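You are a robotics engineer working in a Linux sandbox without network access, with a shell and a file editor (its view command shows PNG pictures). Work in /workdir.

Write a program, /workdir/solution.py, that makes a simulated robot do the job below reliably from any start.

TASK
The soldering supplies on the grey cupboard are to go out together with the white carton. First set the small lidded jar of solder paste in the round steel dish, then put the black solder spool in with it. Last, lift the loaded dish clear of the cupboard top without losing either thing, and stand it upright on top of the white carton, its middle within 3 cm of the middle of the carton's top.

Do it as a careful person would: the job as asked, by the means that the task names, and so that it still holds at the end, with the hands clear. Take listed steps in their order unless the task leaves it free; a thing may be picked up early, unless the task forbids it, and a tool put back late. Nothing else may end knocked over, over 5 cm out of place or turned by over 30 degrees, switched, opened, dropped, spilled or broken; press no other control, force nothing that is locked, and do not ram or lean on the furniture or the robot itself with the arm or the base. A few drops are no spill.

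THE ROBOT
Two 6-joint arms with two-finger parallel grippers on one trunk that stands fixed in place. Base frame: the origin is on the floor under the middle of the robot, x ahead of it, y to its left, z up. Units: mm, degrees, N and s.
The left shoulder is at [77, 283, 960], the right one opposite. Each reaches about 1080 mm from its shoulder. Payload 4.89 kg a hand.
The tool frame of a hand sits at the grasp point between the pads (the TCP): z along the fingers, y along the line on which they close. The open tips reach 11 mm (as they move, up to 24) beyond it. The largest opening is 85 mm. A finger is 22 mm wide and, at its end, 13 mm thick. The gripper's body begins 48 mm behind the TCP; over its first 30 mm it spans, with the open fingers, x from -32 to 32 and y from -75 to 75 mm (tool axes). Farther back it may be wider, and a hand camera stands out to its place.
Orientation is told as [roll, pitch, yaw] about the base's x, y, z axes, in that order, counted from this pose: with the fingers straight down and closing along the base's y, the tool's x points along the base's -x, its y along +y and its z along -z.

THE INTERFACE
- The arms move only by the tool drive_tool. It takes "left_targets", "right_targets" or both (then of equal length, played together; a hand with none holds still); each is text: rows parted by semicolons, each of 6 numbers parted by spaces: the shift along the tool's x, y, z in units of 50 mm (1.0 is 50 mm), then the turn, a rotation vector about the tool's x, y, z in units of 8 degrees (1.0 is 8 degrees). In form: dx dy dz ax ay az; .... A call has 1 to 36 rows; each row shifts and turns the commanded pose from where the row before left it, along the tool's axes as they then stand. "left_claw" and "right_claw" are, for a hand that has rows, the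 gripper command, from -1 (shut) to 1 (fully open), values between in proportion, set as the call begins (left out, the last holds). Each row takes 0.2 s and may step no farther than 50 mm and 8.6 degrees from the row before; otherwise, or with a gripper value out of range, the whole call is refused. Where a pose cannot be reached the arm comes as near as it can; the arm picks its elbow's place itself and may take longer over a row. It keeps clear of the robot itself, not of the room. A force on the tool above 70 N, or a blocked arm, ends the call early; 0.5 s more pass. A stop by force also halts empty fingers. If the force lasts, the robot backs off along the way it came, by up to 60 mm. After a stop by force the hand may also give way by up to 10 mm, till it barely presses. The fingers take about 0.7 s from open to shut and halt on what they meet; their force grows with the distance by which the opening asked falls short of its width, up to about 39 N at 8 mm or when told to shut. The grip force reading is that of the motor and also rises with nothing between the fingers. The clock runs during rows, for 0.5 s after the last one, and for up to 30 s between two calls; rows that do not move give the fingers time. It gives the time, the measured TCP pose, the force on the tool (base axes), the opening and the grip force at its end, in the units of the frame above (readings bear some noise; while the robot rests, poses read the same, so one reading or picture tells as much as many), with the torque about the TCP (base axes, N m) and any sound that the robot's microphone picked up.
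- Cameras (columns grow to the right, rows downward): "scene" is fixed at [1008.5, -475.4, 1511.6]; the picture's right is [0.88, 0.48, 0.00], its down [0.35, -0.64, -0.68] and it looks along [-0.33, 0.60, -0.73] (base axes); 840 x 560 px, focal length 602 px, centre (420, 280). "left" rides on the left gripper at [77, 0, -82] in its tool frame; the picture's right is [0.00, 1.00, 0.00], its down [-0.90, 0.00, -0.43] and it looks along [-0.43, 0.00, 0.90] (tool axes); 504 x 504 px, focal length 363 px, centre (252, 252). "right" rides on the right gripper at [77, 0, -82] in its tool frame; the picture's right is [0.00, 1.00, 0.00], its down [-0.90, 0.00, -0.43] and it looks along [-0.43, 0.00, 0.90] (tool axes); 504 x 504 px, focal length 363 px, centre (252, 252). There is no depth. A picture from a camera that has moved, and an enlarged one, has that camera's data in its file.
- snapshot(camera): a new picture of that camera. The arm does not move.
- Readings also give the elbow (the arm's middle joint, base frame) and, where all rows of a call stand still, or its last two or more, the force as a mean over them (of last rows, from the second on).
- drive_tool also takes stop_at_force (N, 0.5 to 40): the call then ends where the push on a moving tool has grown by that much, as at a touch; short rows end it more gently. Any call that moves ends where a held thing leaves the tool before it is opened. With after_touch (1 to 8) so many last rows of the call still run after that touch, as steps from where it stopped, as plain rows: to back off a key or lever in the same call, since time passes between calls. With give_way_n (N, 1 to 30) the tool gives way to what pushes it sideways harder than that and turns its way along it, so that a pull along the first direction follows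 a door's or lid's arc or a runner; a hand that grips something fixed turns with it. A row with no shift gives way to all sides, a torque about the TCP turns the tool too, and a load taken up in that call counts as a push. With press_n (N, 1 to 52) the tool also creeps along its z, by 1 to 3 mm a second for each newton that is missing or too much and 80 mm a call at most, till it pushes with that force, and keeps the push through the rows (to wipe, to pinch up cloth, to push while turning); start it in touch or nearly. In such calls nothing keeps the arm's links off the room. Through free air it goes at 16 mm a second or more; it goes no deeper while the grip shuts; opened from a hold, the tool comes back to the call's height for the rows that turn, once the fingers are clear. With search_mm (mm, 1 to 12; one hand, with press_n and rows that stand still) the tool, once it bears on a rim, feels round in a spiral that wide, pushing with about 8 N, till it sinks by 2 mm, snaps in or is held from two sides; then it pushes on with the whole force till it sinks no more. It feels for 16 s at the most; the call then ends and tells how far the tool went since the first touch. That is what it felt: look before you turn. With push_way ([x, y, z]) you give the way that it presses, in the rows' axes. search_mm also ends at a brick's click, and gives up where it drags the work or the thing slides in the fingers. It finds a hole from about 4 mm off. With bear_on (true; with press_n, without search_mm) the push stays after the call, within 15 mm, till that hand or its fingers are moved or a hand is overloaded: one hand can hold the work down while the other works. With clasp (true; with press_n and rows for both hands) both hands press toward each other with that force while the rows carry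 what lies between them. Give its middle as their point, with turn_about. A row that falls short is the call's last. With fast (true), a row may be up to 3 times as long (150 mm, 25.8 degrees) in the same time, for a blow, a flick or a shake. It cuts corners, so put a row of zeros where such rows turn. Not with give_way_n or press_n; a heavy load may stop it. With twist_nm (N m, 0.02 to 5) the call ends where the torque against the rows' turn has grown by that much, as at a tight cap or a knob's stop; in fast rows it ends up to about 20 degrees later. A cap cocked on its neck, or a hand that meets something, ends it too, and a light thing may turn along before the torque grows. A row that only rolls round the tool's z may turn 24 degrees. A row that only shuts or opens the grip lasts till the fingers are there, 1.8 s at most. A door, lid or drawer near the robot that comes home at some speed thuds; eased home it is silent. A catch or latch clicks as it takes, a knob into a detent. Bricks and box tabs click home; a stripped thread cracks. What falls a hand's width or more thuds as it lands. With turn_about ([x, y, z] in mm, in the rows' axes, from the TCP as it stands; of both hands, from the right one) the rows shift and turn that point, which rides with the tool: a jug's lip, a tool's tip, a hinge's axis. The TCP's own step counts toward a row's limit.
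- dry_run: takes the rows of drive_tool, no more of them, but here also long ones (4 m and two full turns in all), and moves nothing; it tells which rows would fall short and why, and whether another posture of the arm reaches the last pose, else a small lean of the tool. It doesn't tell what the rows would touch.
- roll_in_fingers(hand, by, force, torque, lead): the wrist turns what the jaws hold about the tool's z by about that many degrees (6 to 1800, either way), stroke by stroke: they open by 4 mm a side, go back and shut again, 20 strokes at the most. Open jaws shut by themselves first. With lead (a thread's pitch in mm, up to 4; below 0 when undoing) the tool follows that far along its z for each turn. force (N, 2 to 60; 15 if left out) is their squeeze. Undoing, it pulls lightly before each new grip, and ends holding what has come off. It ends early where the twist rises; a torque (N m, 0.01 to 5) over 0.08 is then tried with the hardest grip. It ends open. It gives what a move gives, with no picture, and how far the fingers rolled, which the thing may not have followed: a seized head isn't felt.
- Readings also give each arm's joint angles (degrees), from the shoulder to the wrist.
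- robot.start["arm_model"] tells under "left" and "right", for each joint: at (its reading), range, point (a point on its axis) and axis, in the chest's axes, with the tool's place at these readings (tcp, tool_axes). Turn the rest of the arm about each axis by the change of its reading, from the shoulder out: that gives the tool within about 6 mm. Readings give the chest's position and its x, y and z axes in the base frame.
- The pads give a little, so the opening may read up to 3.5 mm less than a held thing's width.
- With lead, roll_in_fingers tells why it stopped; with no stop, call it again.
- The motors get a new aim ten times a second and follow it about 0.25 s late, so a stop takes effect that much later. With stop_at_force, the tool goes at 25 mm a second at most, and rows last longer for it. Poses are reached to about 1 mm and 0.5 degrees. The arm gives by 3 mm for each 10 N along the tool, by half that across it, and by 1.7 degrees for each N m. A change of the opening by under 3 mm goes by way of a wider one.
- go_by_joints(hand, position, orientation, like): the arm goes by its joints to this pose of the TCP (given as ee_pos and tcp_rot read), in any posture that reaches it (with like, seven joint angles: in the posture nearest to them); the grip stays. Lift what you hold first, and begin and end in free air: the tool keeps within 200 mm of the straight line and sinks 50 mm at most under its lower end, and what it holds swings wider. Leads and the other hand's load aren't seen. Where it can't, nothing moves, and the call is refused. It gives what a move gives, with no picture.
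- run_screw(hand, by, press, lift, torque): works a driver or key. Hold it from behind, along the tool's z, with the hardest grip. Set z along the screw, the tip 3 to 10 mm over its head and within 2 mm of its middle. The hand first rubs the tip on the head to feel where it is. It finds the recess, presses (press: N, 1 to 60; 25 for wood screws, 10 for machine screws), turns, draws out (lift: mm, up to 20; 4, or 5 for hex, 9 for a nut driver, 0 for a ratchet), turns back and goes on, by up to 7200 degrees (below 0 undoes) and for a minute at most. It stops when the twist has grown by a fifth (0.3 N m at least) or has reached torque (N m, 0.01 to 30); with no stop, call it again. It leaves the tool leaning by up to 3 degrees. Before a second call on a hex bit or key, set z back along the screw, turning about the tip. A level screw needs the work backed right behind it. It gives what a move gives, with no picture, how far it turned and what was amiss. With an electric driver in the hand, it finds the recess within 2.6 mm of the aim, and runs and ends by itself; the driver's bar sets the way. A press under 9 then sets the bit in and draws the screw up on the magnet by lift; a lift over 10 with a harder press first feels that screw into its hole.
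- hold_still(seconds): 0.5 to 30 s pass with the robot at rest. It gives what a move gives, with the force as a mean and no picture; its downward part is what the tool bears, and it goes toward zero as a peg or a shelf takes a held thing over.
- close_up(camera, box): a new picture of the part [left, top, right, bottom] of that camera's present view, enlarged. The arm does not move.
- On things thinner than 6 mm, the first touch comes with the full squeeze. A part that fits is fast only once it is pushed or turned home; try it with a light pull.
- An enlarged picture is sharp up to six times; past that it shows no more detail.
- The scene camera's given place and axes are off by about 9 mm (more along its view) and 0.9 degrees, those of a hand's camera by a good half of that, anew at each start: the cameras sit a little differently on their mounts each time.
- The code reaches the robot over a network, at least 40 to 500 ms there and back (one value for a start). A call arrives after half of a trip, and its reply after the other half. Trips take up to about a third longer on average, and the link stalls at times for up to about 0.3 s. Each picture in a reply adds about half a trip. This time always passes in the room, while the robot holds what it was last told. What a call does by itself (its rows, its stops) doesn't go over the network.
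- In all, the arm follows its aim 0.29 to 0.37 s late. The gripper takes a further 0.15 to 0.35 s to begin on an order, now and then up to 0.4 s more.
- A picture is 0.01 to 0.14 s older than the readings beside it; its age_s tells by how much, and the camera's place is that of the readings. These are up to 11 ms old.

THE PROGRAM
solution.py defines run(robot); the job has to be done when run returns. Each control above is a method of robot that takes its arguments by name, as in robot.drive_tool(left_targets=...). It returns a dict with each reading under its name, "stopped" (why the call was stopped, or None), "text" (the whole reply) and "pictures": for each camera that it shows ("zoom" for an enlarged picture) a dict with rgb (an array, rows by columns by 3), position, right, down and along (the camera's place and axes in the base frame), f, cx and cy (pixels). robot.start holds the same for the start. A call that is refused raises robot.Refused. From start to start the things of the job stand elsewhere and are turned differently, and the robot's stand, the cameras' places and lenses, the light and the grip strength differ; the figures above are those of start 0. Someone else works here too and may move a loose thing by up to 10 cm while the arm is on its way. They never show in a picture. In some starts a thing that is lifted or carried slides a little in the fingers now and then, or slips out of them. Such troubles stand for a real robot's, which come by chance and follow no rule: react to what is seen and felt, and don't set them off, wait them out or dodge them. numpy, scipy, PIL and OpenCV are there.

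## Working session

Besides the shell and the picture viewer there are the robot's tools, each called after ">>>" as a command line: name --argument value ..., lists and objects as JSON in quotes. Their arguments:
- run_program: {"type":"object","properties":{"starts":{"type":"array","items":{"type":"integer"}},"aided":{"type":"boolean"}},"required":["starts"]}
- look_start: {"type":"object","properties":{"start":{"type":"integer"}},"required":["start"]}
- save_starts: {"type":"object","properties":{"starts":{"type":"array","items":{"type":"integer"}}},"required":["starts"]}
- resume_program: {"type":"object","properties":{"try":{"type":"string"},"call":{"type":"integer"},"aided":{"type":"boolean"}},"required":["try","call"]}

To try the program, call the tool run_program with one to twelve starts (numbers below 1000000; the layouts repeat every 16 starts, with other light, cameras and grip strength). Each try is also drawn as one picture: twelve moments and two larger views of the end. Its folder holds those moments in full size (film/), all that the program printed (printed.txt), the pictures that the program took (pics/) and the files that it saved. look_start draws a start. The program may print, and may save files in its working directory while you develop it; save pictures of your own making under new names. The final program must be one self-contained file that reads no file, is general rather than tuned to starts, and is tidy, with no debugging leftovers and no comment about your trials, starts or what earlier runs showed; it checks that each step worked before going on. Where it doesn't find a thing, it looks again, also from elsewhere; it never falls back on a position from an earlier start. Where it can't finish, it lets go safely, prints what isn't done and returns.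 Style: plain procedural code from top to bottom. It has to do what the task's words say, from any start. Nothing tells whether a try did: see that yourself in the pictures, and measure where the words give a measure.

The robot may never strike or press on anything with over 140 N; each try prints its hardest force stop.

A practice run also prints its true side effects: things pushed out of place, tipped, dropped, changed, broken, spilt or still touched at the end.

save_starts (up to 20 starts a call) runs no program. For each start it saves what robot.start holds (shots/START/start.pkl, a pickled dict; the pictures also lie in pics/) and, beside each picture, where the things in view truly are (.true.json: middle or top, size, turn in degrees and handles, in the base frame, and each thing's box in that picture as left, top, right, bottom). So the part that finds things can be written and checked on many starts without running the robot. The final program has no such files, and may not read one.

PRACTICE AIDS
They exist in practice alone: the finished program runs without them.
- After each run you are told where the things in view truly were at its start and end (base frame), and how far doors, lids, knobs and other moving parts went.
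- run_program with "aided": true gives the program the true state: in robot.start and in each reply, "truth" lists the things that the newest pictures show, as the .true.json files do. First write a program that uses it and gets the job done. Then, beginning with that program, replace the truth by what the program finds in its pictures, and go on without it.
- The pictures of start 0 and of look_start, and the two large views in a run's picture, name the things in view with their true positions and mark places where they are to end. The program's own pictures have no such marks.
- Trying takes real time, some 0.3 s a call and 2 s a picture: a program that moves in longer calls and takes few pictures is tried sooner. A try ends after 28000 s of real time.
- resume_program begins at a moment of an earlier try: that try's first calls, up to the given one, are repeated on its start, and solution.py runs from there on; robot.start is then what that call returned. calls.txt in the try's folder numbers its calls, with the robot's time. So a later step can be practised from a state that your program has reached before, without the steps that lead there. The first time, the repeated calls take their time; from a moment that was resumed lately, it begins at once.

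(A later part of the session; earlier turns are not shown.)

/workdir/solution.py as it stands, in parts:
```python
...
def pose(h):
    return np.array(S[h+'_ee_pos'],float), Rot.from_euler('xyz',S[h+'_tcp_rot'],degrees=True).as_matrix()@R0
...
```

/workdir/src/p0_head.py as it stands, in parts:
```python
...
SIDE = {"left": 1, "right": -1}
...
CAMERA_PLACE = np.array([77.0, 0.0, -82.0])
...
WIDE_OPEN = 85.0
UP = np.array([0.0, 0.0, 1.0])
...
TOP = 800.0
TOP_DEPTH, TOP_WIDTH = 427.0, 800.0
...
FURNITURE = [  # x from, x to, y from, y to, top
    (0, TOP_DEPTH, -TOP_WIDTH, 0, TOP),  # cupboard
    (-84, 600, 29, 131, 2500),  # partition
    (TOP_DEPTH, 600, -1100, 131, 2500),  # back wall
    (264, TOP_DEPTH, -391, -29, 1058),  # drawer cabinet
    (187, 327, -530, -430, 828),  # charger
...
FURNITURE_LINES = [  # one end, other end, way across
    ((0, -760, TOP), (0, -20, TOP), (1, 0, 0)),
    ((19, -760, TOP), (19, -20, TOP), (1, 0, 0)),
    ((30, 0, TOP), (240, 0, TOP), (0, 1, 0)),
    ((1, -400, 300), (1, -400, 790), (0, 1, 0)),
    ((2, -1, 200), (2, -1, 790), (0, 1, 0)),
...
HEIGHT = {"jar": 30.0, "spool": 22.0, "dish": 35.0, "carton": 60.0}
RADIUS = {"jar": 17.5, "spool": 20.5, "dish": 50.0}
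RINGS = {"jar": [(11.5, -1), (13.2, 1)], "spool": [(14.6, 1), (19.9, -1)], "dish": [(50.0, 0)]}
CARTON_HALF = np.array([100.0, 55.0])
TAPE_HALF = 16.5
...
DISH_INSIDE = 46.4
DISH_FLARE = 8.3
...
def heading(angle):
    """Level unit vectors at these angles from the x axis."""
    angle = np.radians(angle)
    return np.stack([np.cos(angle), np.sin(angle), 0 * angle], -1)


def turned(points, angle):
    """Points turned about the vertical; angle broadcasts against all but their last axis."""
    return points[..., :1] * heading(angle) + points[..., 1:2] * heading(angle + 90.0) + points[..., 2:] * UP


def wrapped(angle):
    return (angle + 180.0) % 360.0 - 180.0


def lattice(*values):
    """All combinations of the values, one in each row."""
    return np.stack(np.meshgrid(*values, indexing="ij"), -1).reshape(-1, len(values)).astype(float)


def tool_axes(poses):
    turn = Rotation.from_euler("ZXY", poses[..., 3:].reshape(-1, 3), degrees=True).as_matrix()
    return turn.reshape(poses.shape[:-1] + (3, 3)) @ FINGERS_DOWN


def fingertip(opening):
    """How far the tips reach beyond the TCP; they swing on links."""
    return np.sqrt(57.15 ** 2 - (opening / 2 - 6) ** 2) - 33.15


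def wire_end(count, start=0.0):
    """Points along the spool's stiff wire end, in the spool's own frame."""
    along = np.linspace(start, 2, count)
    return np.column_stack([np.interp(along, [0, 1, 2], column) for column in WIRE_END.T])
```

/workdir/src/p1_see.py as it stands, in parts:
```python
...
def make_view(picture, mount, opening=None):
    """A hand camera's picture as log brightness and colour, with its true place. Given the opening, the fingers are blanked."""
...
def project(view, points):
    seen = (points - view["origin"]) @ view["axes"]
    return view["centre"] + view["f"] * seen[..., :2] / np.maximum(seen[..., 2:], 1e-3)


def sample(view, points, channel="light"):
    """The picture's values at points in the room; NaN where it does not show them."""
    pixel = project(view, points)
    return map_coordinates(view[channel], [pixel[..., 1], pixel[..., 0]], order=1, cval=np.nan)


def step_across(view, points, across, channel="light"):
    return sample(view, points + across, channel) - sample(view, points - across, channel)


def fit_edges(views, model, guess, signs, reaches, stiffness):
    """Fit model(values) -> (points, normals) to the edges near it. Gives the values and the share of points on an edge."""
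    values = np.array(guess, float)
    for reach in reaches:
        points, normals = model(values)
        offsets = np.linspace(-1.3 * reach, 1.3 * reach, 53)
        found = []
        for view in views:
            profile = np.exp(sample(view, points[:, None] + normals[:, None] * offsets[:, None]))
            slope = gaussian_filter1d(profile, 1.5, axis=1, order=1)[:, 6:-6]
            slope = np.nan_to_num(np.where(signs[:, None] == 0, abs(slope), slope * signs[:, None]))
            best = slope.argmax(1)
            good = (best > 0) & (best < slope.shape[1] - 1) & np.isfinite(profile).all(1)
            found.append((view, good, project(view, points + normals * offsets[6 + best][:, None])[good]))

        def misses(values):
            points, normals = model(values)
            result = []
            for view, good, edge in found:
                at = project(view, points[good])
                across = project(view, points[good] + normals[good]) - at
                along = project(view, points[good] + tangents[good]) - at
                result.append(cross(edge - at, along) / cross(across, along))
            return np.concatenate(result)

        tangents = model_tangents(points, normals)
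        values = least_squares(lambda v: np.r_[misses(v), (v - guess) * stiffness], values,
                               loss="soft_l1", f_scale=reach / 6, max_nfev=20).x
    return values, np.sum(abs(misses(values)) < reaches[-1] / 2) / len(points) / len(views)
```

```bash
cd /workdir; python3 - <<'E'
s=open('src/p1_see.py').read()
s=s[:s.index('def fit_edges')]
s+='''def fit_edges(views, model, guess, signs, reaches, stiffness, facing=UP):
    """Fit model(values) -> (points, normals), an outline in a plane, to the edges near it.

    Gives the values and the share of the outline that then lies on an edge.
    """
    values = np.array(guess, float)
    for reach in reaches:
        points, normals = model(values)
        tangents = np.cross(facing, normals)
        offsets = np.linspace(-1.3 * reach, 1.3 * reach, 53)
        edges = []
        for view in views:
            profile = np.exp(sample(view, points[:, None] + normals[:, None] * offsets[:, None]))
            slope = gaussian_filter1d(profile, 1.5, axis=1, order=1)[:, 6:-6]
            best = np.nan_to_num(np.where(signs[:, None] == 0, abs(slope), slope * signs[:, None])).argmax(1)
            good = (best > 0) & (best < slope.shape[1] - 1) & np.isfinite(profile).all(1)
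            at = points + normals * offsets[6 + best][:, None]
            edge = project(view, at)
            square = (project(view, at + tangents) - edge)[:, ::-1] * [1, -1]
            square /= np.sum(square * (project(view, at + normals) - edge), 1, keepdims=True) + 1e-9
            edges.append((view, good, edge[good], square[good]))

        def misses(values):
            points = model(values)[0]
            return np.concatenate([np.sum((edge - project(view, points[good])) * square, 1)
                                   for view, good, edge, square in edges])

        values = least_squares(lambda v: np.r_[misses(v), (v - guess) * stiffness], values,
                               loss="cauchy", f_scale=reach / 4, max_nfev=20).x
    return values, np.sum(abs(misses(values)) < reaches[-1] / 3) / len(points) / len(views)


def camera_mount(picture, opening):
    """How a hand camera sits off its stated place (shift, turn), from the light strips on its own fingers."""
    view = make_view(picture, np.zeros(6))
    tip, half = fingertip(opening), opening / 2
    strips = []
    for side in (-1, 1):
        for z in np.arange(tip - 34, tip - 9, 2.0):
            strips += [(11, side * (half + 1.45), z, 0, side, 0), (11, side * (half + 6.65), z, 0, -side, 0)]
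        strips += [(11, side * (half + y), tip - 37.3, 0, 0, 1) for y in np.arange(2.6, 5.6, 0.4)]
    points = view["tcp"] + np.array(strips)[:, :3] @ view["tool"].T
    normals = np.array(strips)[:, 3:] @ view["tool"].T
    shifts = lattice(*[np.arange(-13, 13.1, 1.3)] * 3)
    steps = step_across(view, points[::3] - (shifts @ view["axes"].T)[:, None], 1.2 * normals[::3])
    shift = shifts[np.nan_to_num(steps).clip(-0.3, 0.3).mean(1).argmax()]

    def as_seen(mount):
        back = view["axes"] @ Rotation.from_rotvec(mount[3:], degrees=True).as_matrix() @ view["axes"].T
        return view["origin"] + (points - view["origin"] - view["axes"] @ mount[:3]) @ back, normals @ back

    return fit_edges([view], as_seen, np.r_[shift, 0, 0, 0], np.ones(len(points)), (2, 1.2, 0.8),
                     np.array([0.02, 0.02, 0.02, 0.2, 0.2, 0.2]), view["tool"][:, 0])


def find_corner(views):
    """The cupboard's front left corner, where the furniture's lines fit the views best, and how well they fit."""
    points = np.concatenate([np.linspace(start, end, 14) for start, end, _ in FURNITURE_LINES])
    across = np.repeat([way for _, _, way in FURNITURE_LINES], 14, axis=0)
    corner = np.array([600.0, 420.0, 0.0])
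    for span_x, span_y, step, gap in ((330, 200, 5, 6), (8, 8, 1, 3.5)):
        corners = corner + lattice(np.arange(-span_x, span_x + 1, step), np.arange(-span_y, span_y + 1, step), [0])
        score = 0
        for view in views:
            before, on, after = (sample(view, corners[:, None] + points + across * gap * k) for k in (-1, 0, 1))
            score = score + np.nan_to_num(abs(on - before) + abs(on - after)).clip(0, 0.35).mean(1)
        corner = corners[score.argmax()]
    return corner, score.max() / len(views)


def plan_view(view, corner, height, step, channel="light"):
    """The picture as it would look from straight above, true for whatever is at this height; and its places."""
    xs, ys = np.arange(-50, 330, step), np.arange(-TOP_WIDTH - 20, 30, step)
    places = (corner + lattice(xs, ys, [height])).reshape(len(xs), len(ys), 3)
    return sample(view, places, channel), places


def spot_round(view, corner, kind, base):
    """Where a round thing most likely stands at this height, and how well its rings match there (0 to 1)."""
    light, places = plan_view(view, corner, base + HEIGHT[kind], 1.0)
    down, right = np.gradient(light)
    slope = np.nan_to_num(down + 1j * right)
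    slope /= np.hypot(abs(slope), 0.008 if kind == "dish" else 0.04)
    rows, columns = np.mgrid[-54:55, -54:55]
    outward = rows + 1j * columns
    score = 0
    for radius, sign in RINGS[kind]:
        power = 1 if sign else 2
        ring = np.exp(-0.5 * ((abs(outward) - radius) / (0.6 * power)) ** 2)
        pattern = (sign or 1) * ring * np.exp(-1j * power * np.angle(outward)) / ring.sum()
        score = score + fftconvolve(slope ** power, pattern[::-1, ::-1], "same").real / len(RINGS[kind])
    best = np.unravel_index(score.argmax(), score.shape)
    return places[best] - HEIGHT[kind] * UP, score[best]


def measure_round(view, kind, base, reach):
    """The middle of a round thing's base, from the rings on its top near the guess; and the share of them seen."""
    outward = np.tile(heading(np.arange(0, 360, 5.0)), (len(RINGS[kind]), 1))
    radii, signs = np.repeat(np.array(RINGS[kind]), 72, axis=0).T
    return fit_edges([view], lambda at: (at + HEIGHT[kind] * UP + radii[:, None] * outward, outward), base, signs,
                     (reach, (reach + 1) / 2, 1, 1), np.array([0, 0, 0.3]))


def wire_evidence(view, base):
    """For each turn of the spool, in steps of a degree, how much its wire end shows as a thin line in the view."""
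    wire = wire_end(24, 0.3)
    turns = np.arange(360.0)[:, None]
    points = base + turned(wire, turns)
    across = np.cross(turned(np.gradient(wire, axis=0), turns), points - view["origin"])
    across /= np.linalg.norm(across, axis=-1, keepdims=True)
    light = sample(view, points[..., None, :] + across[..., None, :] * np.linspace(-1.8, 1.8, 13)[:, None])
    before, on, after = light[..., :-6], light[..., 3:-3], light[..., 6:]
    ridge = np.maximum(np.minimum(on - before, on - after), np.minimum(before - on, after - on))
    ridge = np.nan_to_num(ridge).clip(0, 0.15)
    return np.stack(np.split(ridge, 3, axis=1)).mean(2).max(-1).mean(0)


def find_carton(view, corner):
    """The middle and turn of the carton, by its white top and orange tape; and the share of its outline seen."""
    height = TOP + HEIGHT["carton"]
    light, places = plan_view(view, corner, height, 4.0)
    warmth = plan_view(view, corner, height, 4.0, "warmth")[0]
    warmth = warmth - np.nanmedian(warmth)
    bright = light > np.nanpercentile(light, 97) - 0.45
    tape, white = bright & (warmth > 0.3), bright & (warmth < 0.25)
    around = lattice(*[np.arange(-128, 129, 4)] * 2, [0]).reshape(65, 65, 3)
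    best = (-np.inf, None)
    for turn in np.arange(0, 180, 4.0):
        along, across = abs(np.moveaxis(turned(around, -turn), -1, 0)[:2])
        on_top = (along < CARTON_HALF[0]) & (across < CARTON_HALF[1])
        on_tape = on_top & (across < TAPE_HALF)
        score = fftconvolve(tape, 3.0 * on_tape - 1.0 * on_top, "same") + fftconvolve(white, on_top - 2.0 * on_tape, "same")
        at = np.unravel_index(score.argmax(), score.shape)
        if score[at] > best[0]:
            best = (score[at], np.r_[places[at][:2], turn])
    long, short = np.linspace(-0.92, 0.92, 20) * CARTON_HALF[0], np.array([-48, -42, -36, -30, -24, 24, 30, 36, 42, 48])
    outline = np.array([(x, side * y, 0, 0, side, 0) for x in long for y in (TAPE_HALF, CARTON_HALF[1]) for side in (-1, 1)]
                       + [(side * CARTON_HALF[0], y, 0, side, 0, 0) for y in short for side in (-1, 1)], float)
    signs = np.where(abs(outline[:, 1]) == TAPE_HALF, 1, 0)
    (x, y, turn), share = fit_edges(
        [view], lambda v: ([v[0], v[1], height] + turned(outline[:, :3], v[2]), turned(outline[:, 3:], v[2])),
        best[1], signs, (10, 6, 3), np.full(3, 0.02))
    return {"kind": "carton", "base": np.array([x, y, TOP]), "turn": turn}, share

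'''
open('src/p1_see.py','w').write(s)
E
cat > dev/t_see.py <<'E'
import pickle,json,time,sys
exec(open('src/p0_head.py').read()); exec(open('src/p1_see.py').read())
np.set_printoptions(precision=2,suppress=True,linewidth=200)
mounts=pickle.load(open('dev/mounts.pkl','rb'))
for s in range(16):
    st=pickle.load(open(f'shots/{s}/start.pkl','rb')); T={}
    for c in ['scene','left','right']:
        for t in json.load(open(f'shots/{s}/pics/000_{c}.true.json'))['things']: T[t['name']]=t
    t0=time.time(); V=[]; out=[]
    for h in ['left','right']:
        m,sh=camera_mount(st['pictures'][h],st[h+'_opening']); V.append(make_view(st['pictures'][h],m,st[h+'_opening'])); out.append(round(sh,2))
        if (s,h) in mounts: print('    ',m-mounts[s,h])
    t1=time.time(); c,sc=find_corner(V); t2=time.time()
    j=np.array(T['solder paste jar']['centre']); print(s,out,c[:2]-(j[:2]-[920-733,150-420]),round(sc,3),round(t1-t0,1),round(t2-t1,1))
E
python3 dev/t_see.py
```

```text
     [ 0.21 -0.1  -0.47 -0.04 -0.03 -0.04]
     [ 1.17  0.97 -0.66  0.24 -0.18 -0.09]
0 [np.float64(0.97), np.float64(0.81)] [0. 0.] 0.098 0.6 2.3
1 [np.float64(0.84), np.float64(1.0)] [0. 0.] 0.114 0.4 2.1
2 [np.float64(0.99), np.float64(1.0)] [3. 0.] 0.112 0.3 1.8
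     [ 0.18  0.3   0.03  0.08 -0.    0.01]
     [-1.8  -0.94  0.89 -0.31  0.49 -0.25]
3 [np.float64(0.99), np.float64(0.97)] [3. 3.] 0.101 0.4 2.2
4 [np.float64(1.0), np.float64(0.85)] [ 1. -1.] 0.142 0.4 2.2
5 [np.float64(0.96), np.float64(0.97)] [-5. -2.] 0.114 0.4 1.9
6 [np.float64(0.91), np.float64(0.78)] [-1.  0.] 0.116 0.4 1.7
7 [np.float64(0.87), np.float64(1.0)] [ 0. -1.] 0.133 0.3 1.8
8 [np.float64(0.47), np.float64(0.97)] [-17. -44.] 0.064 0.3 1.5
     [-0.13 -0.36 -0.01 -0.13  0.01 -0.14]
     [-0.57 -0.34  2.08 -0.03  0.28 -0.27]
9 [np.float64(0.99), np.float64(0.96)] [1. 1.] 0.124 0.3 1.5
10 [np.float64(0.99), np.float64(1.0)] [ 4. -1.] 0.089 0.3 1.8
11 [np.float64(0.84), np.float64(0.87)] [-2. -3.] 0.097 0.4 1.6
12 [np.float64(0.97), np.float64(1.0)] [ 2. -2.] 0.141 0.3 1.7
13 [np.float64(0.97), np.float64(1.0)] [0. 2.] 0.12 0.3 1.5
14 [np.float64(0.97), np.float64(1.0)] [1. 0.] 0.126 0.3 1.5
15 [np.float64(0.84), np.float64(0.99)] [-2. -1.] 0.119 0.3 1.5
```

```bash
cd /workdir; cat > dev/t2.py <<'E'
import pickle,json,time,sys
exec(open('src/p0_head.py').read()); exec(open('src/p1_see.py').read())
np.set_printoptions(precision=2,suppress=True,linewidth=200)
ims=[]
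for s,h in [(8,'left'),(3,'right'),(6,'right')]:
    st=pickle.load(open(f'shots/{s}/start.pkl','rb')); p=st['pictures'][h]; o=st[h+'_opening']
    m,sh=camera_mount(p,o); print(m,sh,o); v=make_view(p,m,o)
    im=cv2.resize(p['rgb'],None,fx=2,fy=2,interpolation=cv2.INTER_CUBIC); 
    hid=cv2.resize(np.isnan(v['light']).astype('u1'),None,fx=2,fy=2); im[cv2.morphologyEx(hid,cv2.MORPH_GRADIENT,np.ones((2,2)))>0]=(0,255,0)
    tip=fingertip(o)
    for sd in(-1,1):
        for z in np.arange(tip-37.3,tip,3):
            for y in(1.45,6.65):
                u=project(v,v['tcp']+v['tool']@[11,sd*(o/2+y),z]); cv2.circle(im,tuple(((u+.5)*2-.5).round().astype(int)),1,(255,0,0),-1)
    ims.append(im[560:])
cv2.imwrite('dev/a.png',np.vstack(ims)[...,::-1])
E
python3 dev/t2.py; python3 dev/fing2.py 2>&1 | grep -v '1, 2, 3, 4\|0, 2, 3\]'
```

```text
[ 6.68 -8.42 -4.94  0.51 -3.86  3.03] 0.47058823529411764 85.2
[-2.75  1.03  0.1   0.26 -0.01 -0.23] 0.9705882352941176 85.3
[-2.5   1.18 -6.81  0.29 -0.42  0.58] 0.7794117647058824 85.4
0 left BA [-1.9  -2.88 -4.37  0.07 -0.12 -0.51]
      [ 0.21 -0.09 -0.42 -0.03  0.    0.01] 0.005 0.3 [0]
      [ 0.07 -0.01 -0.47  0.03  0.06 -0.02] 0.006 0.3 [0, 2]
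0 right BA [ 5.94 -1.98  1.34 -0.29  0.97  0.39]
      [ 1.55  0.74 -0.42  0.11 -0.28  0.12] 0.049 0.29 [0]
      [ 1.77  0.78 -0.47  0.12 -0.36  0.18] 0.049 0.29 [0, 2]
3 left BA [-0.4  -5.61  5.52 -0.26  0.15 -0.63]
      [ 0.27  0.19  0.05  0.01 -0.05  0.  ] 0.002 0.3 [0]
      [ 0.06  0.49 -0.14  0.21  0.02 -0.05] 0.054 0.3 [0, 2]
3 right BA [-0.95  1.96 -0.79  0.57 -0.49  0.01]
      [-0.38 -1.25  1.63 -0.24  0.27  0.75] 0.047 0.3 [0]
      [-1.4  -0.45  0.74  0.01  0.33 -0.13] 0.042 0.3 [0, 2]
21 left BA [-1.    3.07  6.19 -0.17 -0.33 -0.17]
      [ 0.28 -0.04  0.81 -0.02  0.06 -0.12] 0.058 0.3 [0]
      [ 0.33  0.04  0.68  0.02  0.03 -0.12] 0.093 0.3 [0, 2]
21 right BA [-6.16  3.34 -2.62 -0.28 -0.2   0.2 ]
      [-0.69 -0.2   0.53  0.03  0.06 -0.08] 0.003 0.3 [0]
      [-0.68 -1.15  0.92 -0.58  0.06 -0.09] 0.141 0.3 [0, 2]
9 left BA [ 1.41  1.97  4.54  0.42 -0.31  0.05]
      [-0.37 -0.29 -0.01 -0.08  0.15 -0.14] 0.005 0.3 [0]
      [-0.43 -0.21 -0.09 -0.02  0.18 -0.16] 0.048 0.3 [0, 2]
9 right BA [-1.61 -3.7   3.4   0.46 -0.58  0.2 ]
      [-0.7  -0.5   2.15 -0.12  0.34 -0.31] 0.048 0.3 [0]
      [-0.56 -0.37  2.02 -0.04  0.27 -0.29] 0.053 0.3 [0, 2]
```

View /workdir/dev/a.png

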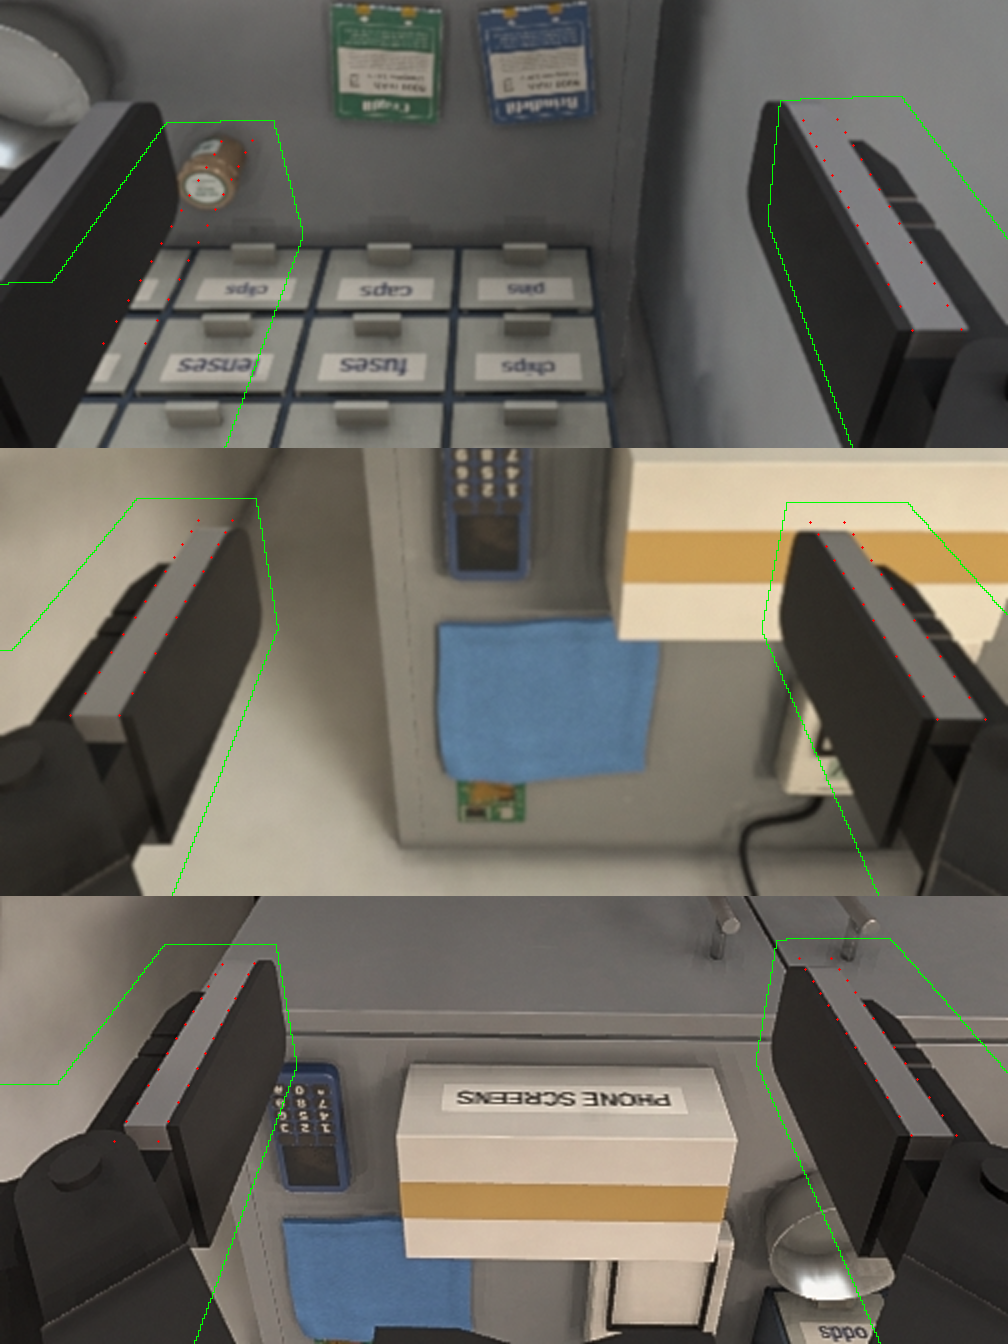

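```bash
cd /workdir; python3 - <<'E'
s=open('src/p1_see.py').read()
a=s.index('def fit_edges'); b=s.index('def camera_mount')
s=s[:a]+'''def fit_edges(view, model, guess, signs, reaches, stiffness, facing=UP):
    """Fit model(values) -> (points, normals), an outline in a plane, to the edges near it.

    Gives the values and the share of the outline that then lies on an edge.
    """
    values = np.array(guess, float)
    for reach in reaches:
        points, normals = model(values)
        offsets = np.linspace(-1.3 * reach, 1.3 * reach, 53)
        profile = np.exp(sample(view, points[:, None] + normals[:, None] * offsets[:, None]))
        slope = gaussian_filter1d(profile, 1.5, axis=1, order=1)[:, 6:-6]
        best = np.nan_to_num(np.where(signs[:, None] == 0, abs(slope), slope * signs[:, None])).argmax(1)
        good = (best > 0) & (best < slope.shape[1] - 1) & np.isfinite(profile).all(1)
        at, normals = (points + normals * offsets[6 + best][:, None])[good], normals[good]
        edge = project(view, at)
        square = (project(view, at + np.cross(facing, normals)) - edge)[:, ::-1] * [1, -1]
        square /= np.sum(square * (project(view, at + normals) - edge), 1, keepdims=True)

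        def misses(values):
            return np.sum((edge - project(view, model(values)[0][good])) * square, 1)

        values = least_squares(lambda v: np.r_[misses(v), (v - guess) * stiffness], values,
                               loss="cauchy", f_scale=reach / 4, max_nfev=20).x
    return values, np.sum(abs(misses(values)) < reaches[-1] / 3) / len(points)


'''+s[b:]
s=s.replace('fit_edges([view], ','fit_edges(view, ').replace('        [view], lambda','        view, lambda')
s=s.replace('np.arange(-13, 13.1, 1.3)','np.arange(-16.8, 17, 1.4)')
open('src/p1_see.py','w').write(s)
E
cat > src/p2_plan.py <<'E'

# ---------------------------------------------------------------- clearance

def hand_balls(opening):
    """The gripper, its camera and the wrist as balls (x, y, z, radius) in the tool frame."""
    tip, half = fingertip(opening), opening / 2
    one_side = np.vstack([
        lattice([-11, 0, 11], [half, half + 13], tip - np.array([0, 6, 12, 19, 26, 34, 42]), [0]),
        lattice([-14, 14], [half + 18, half + 31], [tip - 42, tip - 58], [1]),
        lattice([-19, 19], [62, 76], [-35, -65, -95], [3]),
        lattice([-32, 32], [12, 38], [-48, -78], [3]),
        lattice([-54], [15], [-70, -107], [3]),
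    ])
    middle = [(80, 0, -85, 26), (52, 0, -100, 22), (0, 0, -110, 44), (0, 0, -150, 48), (0, 0, -195, 52), (0, 0, -242, 68)]
    return np.vstack([one_side, one_side * [1, -1, 1, 1], middle])


def arm_balls(hand, poses):
    """The wrist housings and the forearm as balls for each pose, and how much reach and joint range are left."""
    side = SIDE[hand]
    shoulder = np.array([60.0, 420.0 * side, 960.0])
    fingers = tool_axes(poses)[..., 2]
    wrist = poses[..., :3] - 242 * fingers - shoulder
    swing = np.degrees(np.arctan2(wrist[..., 1], wrist[..., 0])
                       + side * np.arcsin(134 / np.maximum(np.hypot(wrist[..., 0], wrist[..., 1]), 134)))
    ahead, left = heading(swing), heading(swing + 90)
    link = np.cross(fingers, left)
    knuckle = wrist - 100 * link / np.linalg.norm(link, axis=-1, keepdims=True)
    forearm_end = knuckle + 127 * side * left
    out, high = np.sum(forearm_end * ahead, -1), forearm_end[..., 2]
    stretch = np.hypot(out, high)
    rise = np.arctan2(high, out) + np.arccos(np.clip((425 ** 2 + stretch ** 2 - 392 ** 2) / (850 * stretch), -1, 1))
    elbow = 425 * (np.cos(rise)[..., None] * ahead + np.sin(rise)[..., None] * UP)
    centres = [knuckle, forearm_end] + [forearm_end + share * (elbow - forearm_end) for share in (0.2, 0.45, 0.7, 1)]
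    centres = shoulder + np.stack(centres, -2)
    radii = np.broadcast_to(np.array([[68], [85], [70], [65], [65], [80]]), centres.shape[:-1] + (1,))
    spare = np.min([(806 - stretch) / 2, stretch - 230, 166 - abs(poses[..., 3] - swing),
                    100 * (0.75 - abs(np.sum(fingers * left, -1)))], axis=0)
    return np.concatenate([centres, radii], -1), spare


def outline_balls(thing, lift):
    """A thing's lower outline as balls, raised by lift."""
    if thing["kind"] == "jar":
        rings = [(15.5, lift), (RADIUS["jar"], 21 + min(lift, 0))]
    else:
        rings = [(RADIUS[thing["kind"]], lift)]
    balls = [np.c_[radius * heading(np.arange(0, 360, 20.0)) + z * UP, np.zeros(18)] for radius, z in rings]
    if thing["kind"] == "spool":
        balls.append(np.c_[turned(wire_end(5) + min(lift, 0) * UP, thing["turn"]), np.full(5, 2.0)])
    return np.vstack(balls) + np.r_[thing["base"], 0]


def obstacles(corner, things):
    """The furniture and these things as upright prisms: x, y, turn, half length, half width, rounding, top, margin."""
    prisms = [(corner[0] + (x0 + x1) / 2, corner[1] + (y0 + y1) / 2, 0, (x1 - x0) / 2, (y1 - y0) / 2, 0, top, 3)
              for x0, x1, y0, y1, top in FURNITURE]
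    dish = None
    for thing in things:
        kind, (x, y, z) = thing["kind"], thing["base"]
        if kind == "dish":
            dish = thing["base"]
        elif kind == "carton":
            prisms.append((x, y, thing["turn"], *CARTON_HALF, 0, z + HEIGHT[kind], 3))
        else:
            prisms.append((x, y, 0, 0, 0, RADIUS[kind], z + HEIGHT[kind], 1.5))
        if kind == "spool":
            prisms += [(px, py, 0, 0, 0, 3, pz + 2, 0.5) for px, py, pz in thing["base"] + turned(wire_end(4), thing["turn"])]
    return np.array(prisms, float), dish


def beyond(sideways, above):
    """Signed distance from a prism, given the distances from its side and its top."""
    return np.where((sideways > 0) & (above > 0), np.hypot(sideways, above), np.maximum(sideways, above))


def slack_of(balls, middle, room):
    """For each set of balls, the room left to each obstacle. The dish is hollow for sets whose middle lies over it."""
    prisms, dish = room
    slack = []
    for x, y, turn, length, width, rounding, top, margin in prisms:
        cos, sin = heading(turn)[:2]
        dx, dy = balls[..., 0] - x, balls[..., 1] - y
        sideways = beyond(abs(dx * cos + dy * sin) - length, abs(dy * cos - dx * sin) - width) - rounding
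        slack.append((beyond(sideways, balls[..., 2] - top) - balls[..., 3]).min(-1) - margin)
    if dish is not None:
        out = np.hypot(balls[..., 0] - dish[0], balls[..., 1] - dish[1])
        above = balls[..., 2] - dish[2] - HEIGHT["dish"]
        wall = DISH_INSIDE + np.minimum(above, 0) * np.tan(np.radians(DISH_FLARE))
        inside = np.linalg.norm((middle - dish)[..., :2], axis=-1)[..., None] < 35
        sideways = np.where(inside, wall - out, out - RADIUS["dish"] - 1.5)
        slack.append((beyond(sideways, above) - balls[..., 3]).min(-1))
    return np.stack(slack, -1)


def hand_slack(hand, poses, balls, room):
    """For each pose, the room that the hand's balls and the arm have to each obstacle, and the arm's spare reach."""
    arm, spare = arm_balls(hand, poses)
    centres = poses[:, None, :3] + balls[:, :3] @ tool_axes(poses).transpose(0, 2, 1)
    placed = np.concatenate([centres, np.broadcast_to(balls[:, 3:], centres.shape[:2] + (1,))], -1)
    return np.c_[slack_of(np.concatenate([placed, arm], 1), poses[:, :3], room), spare]


def risk(slack):
    """A cost that grows as things come close, and is infinite where they meet."""
    return np.where(slack.min(-1) < 0, np.inf, np.exp(-slack.clip(0, None) / 4).sum(-1))


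def between(start, end, step):
    """The poses that lead from start to end in steps of at most so many mm and a fifth as many degrees."""
    count = int(max(np.linalg.norm((end - start)[:3]), 5 * abs(end - start)[3:].sum()) / step) + 1
    return np.linspace(start, end, count + 1)[1:]


def find_route(hand, start, goal, balls, room):
    """The waypoints of a short clear way: straight if it can be, else higher up and drawn back from the furniture."""
    ends = hand_slack(hand, np.array([start, goal]), balls, room).min(0)
    needed = np.minimum(ends, 2) - 0.5
    options = [[goal]]
    for rise, back in sorted(lattice([0, 20, 45, 90], [0, 35, 80, 140]).tolist(), key=sum):
        level = max(start[2], goal[2]) + rise
        over_start, over_goal = (np.r_[pose[:2], level, pose[3:]] for pose in (start, goal))
        drawn = np.array([back, 0, 0, 0, 0, 0])
        options += [[over_start, over_start - drawn, over_goal - drawn, over_goal, goal],
                    [over_start - drawn, over_goal - drawn, goal]]
    for waypoints in options:
        poses = np.vstack([between(a, b, 10) for a, b in zip([start] + waypoints, waypoints)])
        if (hand_slack(hand, poses, balls, room).min(0) >= needed).all():
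            return waypoints
    return None

E
cat > src/p3_move.py <<'E'

# ---------------------------------------------------------------- moving

def measured_pose(job, hand):
    readings = job["readings"]
    turn = Rotation.from_euler("xyz", readings[hand + "_tcp_rot"], degrees=True)
    return np.r_[readings[hand + "_ee_pos"], turn.as_euler("ZXY", degrees=True)]


def opening_of(job, hand):
    return job["readings"][hand + "_opening"]


def drive(job, hand, poses, **options):
    """Take the hand through these poses, one to a row. Gives the reason if it was stopped on the way."""
    for first in range(0, len(poses), 36):
        chain = np.vstack([job["aim"][hand], poses[first:first + 36]])
        axes = tool_axes(chain)
        shifts = np.einsum("nji,nj->ni", axes[:-1], np.diff(chain[:, :3], axis=0)) / 50
        turns = Rotation.from_matrix(axes[:-1].transpose(0, 2, 1) @ axes[1:]).as_rotvec(degrees=True) / 8
        rows = "; ".join(" ".join(f"{value:.5f}" for value in row) for row in np.c_[shifts, turns])
        job["readings"] = job["robot"].drive_tool(**{hand + "_targets": rows}, **options)
        job["aim"][hand] = chain[-1]
        if job["readings"]["stopped"]:
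            now = measured_pose(job, hand)
            job["aim"][hand] = np.r_[now[:3], chain[-1, 3] + wrapped(now[3] - chain[-1, 3]), now[4:]]
            return job["readings"]["stopped"]
    return None


def move(job, hand, goal, step, **options):
    return drive(job, hand, between(job["aim"][hand], goal, step), **options)


def set_opening(job, hand, opening):
    drive(job, hand, job["aim"][hand][None], **{hand + "_claw": 2 * opening / WIDE_OPEN - 1})


def raised(pose, by):
    """The pose moved up, along its lean."""
    way = UP + np.tan(np.radians(pose[4])) * heading(pose[3] - 90)
    return np.r_[pose[:3] + by * way, pose[3:]]


def settle(job, hand, pose):
    """Move the last bit to the pose, making up for the arm's offset. Gives that offset."""
    offset = np.zeros(6)
    for _ in range(3):
        offset[:3] = (job["aim"][hand] - measured_pose(job, hand))[:3]
        if np.linalg.norm((pose - measured_pose(job, hand))[:3]) < 0.6:
            break
        move(job, hand, pose + offset, 8)
    return offset


def travel(job, hand, goal, balls, room, step):
    """Go to the goal by a clear route. Tells whether the hand got there."""
    route = find_route(hand, job["aim"][hand], goal, balls, room)
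    if route is None:
        return False
    for waypoint in route:
        if abs(waypoint - job["aim"][hand]).max() > 0.1 and move(job, hand, waypoint, step):
            return False
    return True


def room_without(job, *kinds):
    return obstacles(job["corner"], [thing for kind, thing in job["things"].items() if kind not in kinds])


def park(job, hand):
    """Draw the hand back to the robot, out of the way of the other one."""
    goal = np.array([340.0, 250.0 * SIDE[hand], 1080.0, 0, 0, 0])
    return travel(job, hand, goal, hand_balls(opening_of(job, hand)), room_without(job), 36)


def bring(job, hand, goal, opening):
    """Park the other hand, and take this one, empty, to the goal with this opening."""
    other = "left" if hand == "right" else "right"
    balls = np.vstack([hand_balls(opening), hand_balls(opening_of(job, hand))])
    if not (park(job, other) and travel(job, hand, goal, balls, room_without(job), 36)):
        return False
    if abs(opening - opening_of(job, hand)) > 1.5:
        set_opening(job, hand, opening)
    return True

E
cat > src/p4_look.py <<'E'

# ---------------------------------------------------------------- looking

def look(job, hand):
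    picture = job["robot"].snapshot(camera=hand)["pictures"][hand]
    return make_view(picture, job["mount"][hand], opening_of(job, hand))


def look_closer(job, hand, view, point, half_width):
    """An enlarged view of what lies around a point of the hand's present view."""
    size = len(view["light"])
    half = min(max(view["f"] * half_width / np.linalg.norm(point - view["origin"]), size / 12), size / 2)
    middle = project(view, point).clip(half, size - half)
    box = [int(value) for value in np.r_[middle - half, middle + half]]
    picture = job["robot"].close_up(camera=hand, box=box)["pictures"]["zoom"]
    return make_view(picture, job["mount"][hand], opening_of(job, hand))


def calibrate(job, hand):
    """Find how the hand's camera sits on its mount, from two pictures of the fingers that agree."""
    mounts = []
    for opening in (44, 64, 54, 34, 72):
        set_opening(job, hand, opening)
        mount, share = camera_mount(job["robot"].snapshot(camera=hand)["pictures"][hand], opening_of(job, hand))
        if share < 0.7:
            continue
        for earlier in mounts:
            if abs(mount - earlier)[:3].max() < 2 and abs(mount - earlier)[3:].max() < 0.8:
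                job["mount"][hand] = (mount + earlier) / 2
                return True
        mounts.append(mount)
    return False


def locate_cupboard(job):
    """Find the cupboard in the hands' first pictures; if it is not plain there, turn the hands and look again."""
    start = job["robot"].start
    views = [make_view(start["pictures"][hand], job["mount"][hand], start[hand + "_opening"]) for hand in SIDE]
    for pitch in (-12, -24, None):
        job["corner"], match = find_corner(views)
        if match > 0.075:
            return True
        if pitch is not None:
            for hand in SIDE:
                move(job, hand, np.r_[job["aim"][hand][:5], pitch], 36)
            views = [look(job, hand) for hand in SIDE]
    return False


def go_and_look(job, point, distance, yaw):
    """Bring a hand's camera to see the point from about this far and with about this yaw. Gives the hand and its view."""
    angles = lattice(yaw + np.arange(-60, 61, 15), [0], np.arange(0, -41, -5))
    poses = np.c_[np.zeros((len(angles), 3)), angles]
    poses[:, :3] = point - tool_axes(poses) @ (CAMERA_PLACE + distance * np.array([-0.39, 0, 0.92]))
    options = []
    for hand in SIDE:
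        cost = (risk(hand_slack(hand, poses, hand_balls(WIDE_OPEN), room_without(job)) - 4)
                + abs(angles[:, 0] - yaw) / 20 + abs(angles[:, 2]) / 8 + 2 * (hand != job["busy"]))
        options += [(cost[i], hand, i) for i in np.argsort(cost)[:3] if np.isfinite(cost[i])]
    for _, hand, i in sorted(options):
        if bring(job, hand, poses[i], WIDE_OPEN):
            job["busy"] = hand
            drive(job, hand, poses[i][None])
            return hand, look(job, hand)
    return None, None

E
cat > dev/collect.py <<'E'

import pickle
def run(robot):
    job={"robot":robot,"readings":robot.start,"mount":{},"things":{},"busy":"left"}
    job["aim"]={h:measured_pose(job,h) for h in SIDE}
    LOG=[]
    def wrap(name):
        f=getattr(robot,name)
        def g(**k):
            r=f(**k); LOG.append(dict(r,call=name,args=k,opening=opening_of(job,k['camera']))); return r
        return g
    import types
    job["robot"]=types.SimpleNamespace(start=robot.start,drive_tool=robot.drive_tool,snapshot=wrap('snapshot'),close_up=wrap('close_up'))
    ok=[calibrate(job,h) for h in SIDE]; ok.append(locate_cupboard(job)); print(ok,job["corner"])
    T={t['name']:t for t in robot.start['truth']}
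    def base(n):
        t=T[n]; c=np.array([*t['centre'][:2],800.])
        return c-6*heading(t['yaw']+224.) if n=='solder spool' else c
    for pt,d,yaw in [(job["corner"]+[130,-350,820],340,0),('solder spool',260,40),('solder spool',260,-40)]:
        if isinstance(pt,str): pt=base(pt)+20*UP
        h,v=go_and_look(job,pt,d,yaw); print(h,job["aim"][h].round() if h else None,job["readings"]["stopped"])
        if h is None: continue
        T.update({t['name']:t for t in LOG[-1]['truth']})
        if 'solder spool' in T: look_closer(job,h,v,base('solder spool')+22*UP,48)
        if yaw<=0:
            look_closer(job,h,v,base('steel dish')+30*UP,62); look_closer(job,h,v,base('solder paste jar')+30*UP,30)
    pickle.dump(dict(log=LOG,mount=job["mount"],corner=job["corner"],truth=T,start=robot.start),open('log.pkl','wb'))
E
cat src/p0_head.py src/p1_see.py src/p2_plan.py src/p3_move.py src/p4_look.py dev/collect.py > solution.py; python3 -c "
exec(open('solution.py').read())
import time
room=obstacles(np.array([733,420,0.]),[])
t=time.time(); print(find_route('left',np.array([585,350,1050,0,0,0.]),np.array([840,100,1000,0,0,-10.]),hand_balls(85),room),time.time()-t)
print(arm_balls('left',np.array([[585.1,350.3,1050.8,0,0,0],[560.2,147.4,949.5,0,0,-9.9]])))
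print(raised(np.array([0,0,0,0,-8.3,0.]),10))
"
```

```text
[array([ 840.,  100., 1000.,    0.,    0.,  -10.])] 0.00789022445678711
(array([[[ 485.86515082,  337.95314985, 1292.8       ,   68.        ],
        [ 470.18465113,  463.98140831, 1292.8       ,   85.        ],
        [ 394.33956961,  455.9555196 , 1311.01067597,   70.        ],
        [ 299.53321771,  445.92315871, 1333.77402093,   65.        ],
        [ 204.72686581,  435.89079781, 1356.53736589,   65.        ],
        [  90.95924352,  423.85196474, 1383.85337985,   80.        ]],

       [[ 423.87604734,  174.88458191, 1171.36567487,   68.        ],
        [ 459.26839352,  296.85335592, 1171.36567487,   85.        ],
        [ 395.51482165,  316.81082869, 1212.42296844,   70.        ],
        [ 315.82285682,  341.75766964, 1263.7445854 ,   65.        ],
        [ 236.13089198,  366.7045106 , 1315.06620236,   65.        ],
        [ 140.50053418,  396.64071975, 1376.65214271,   80.        ]]]), array([75.       , 70.2086817]))
[-8.93283234e-17  1.45884223e+00  1.00000000e+01  0.00000000e+00
 -8.30000000e+00  0.00000000e+00]
```

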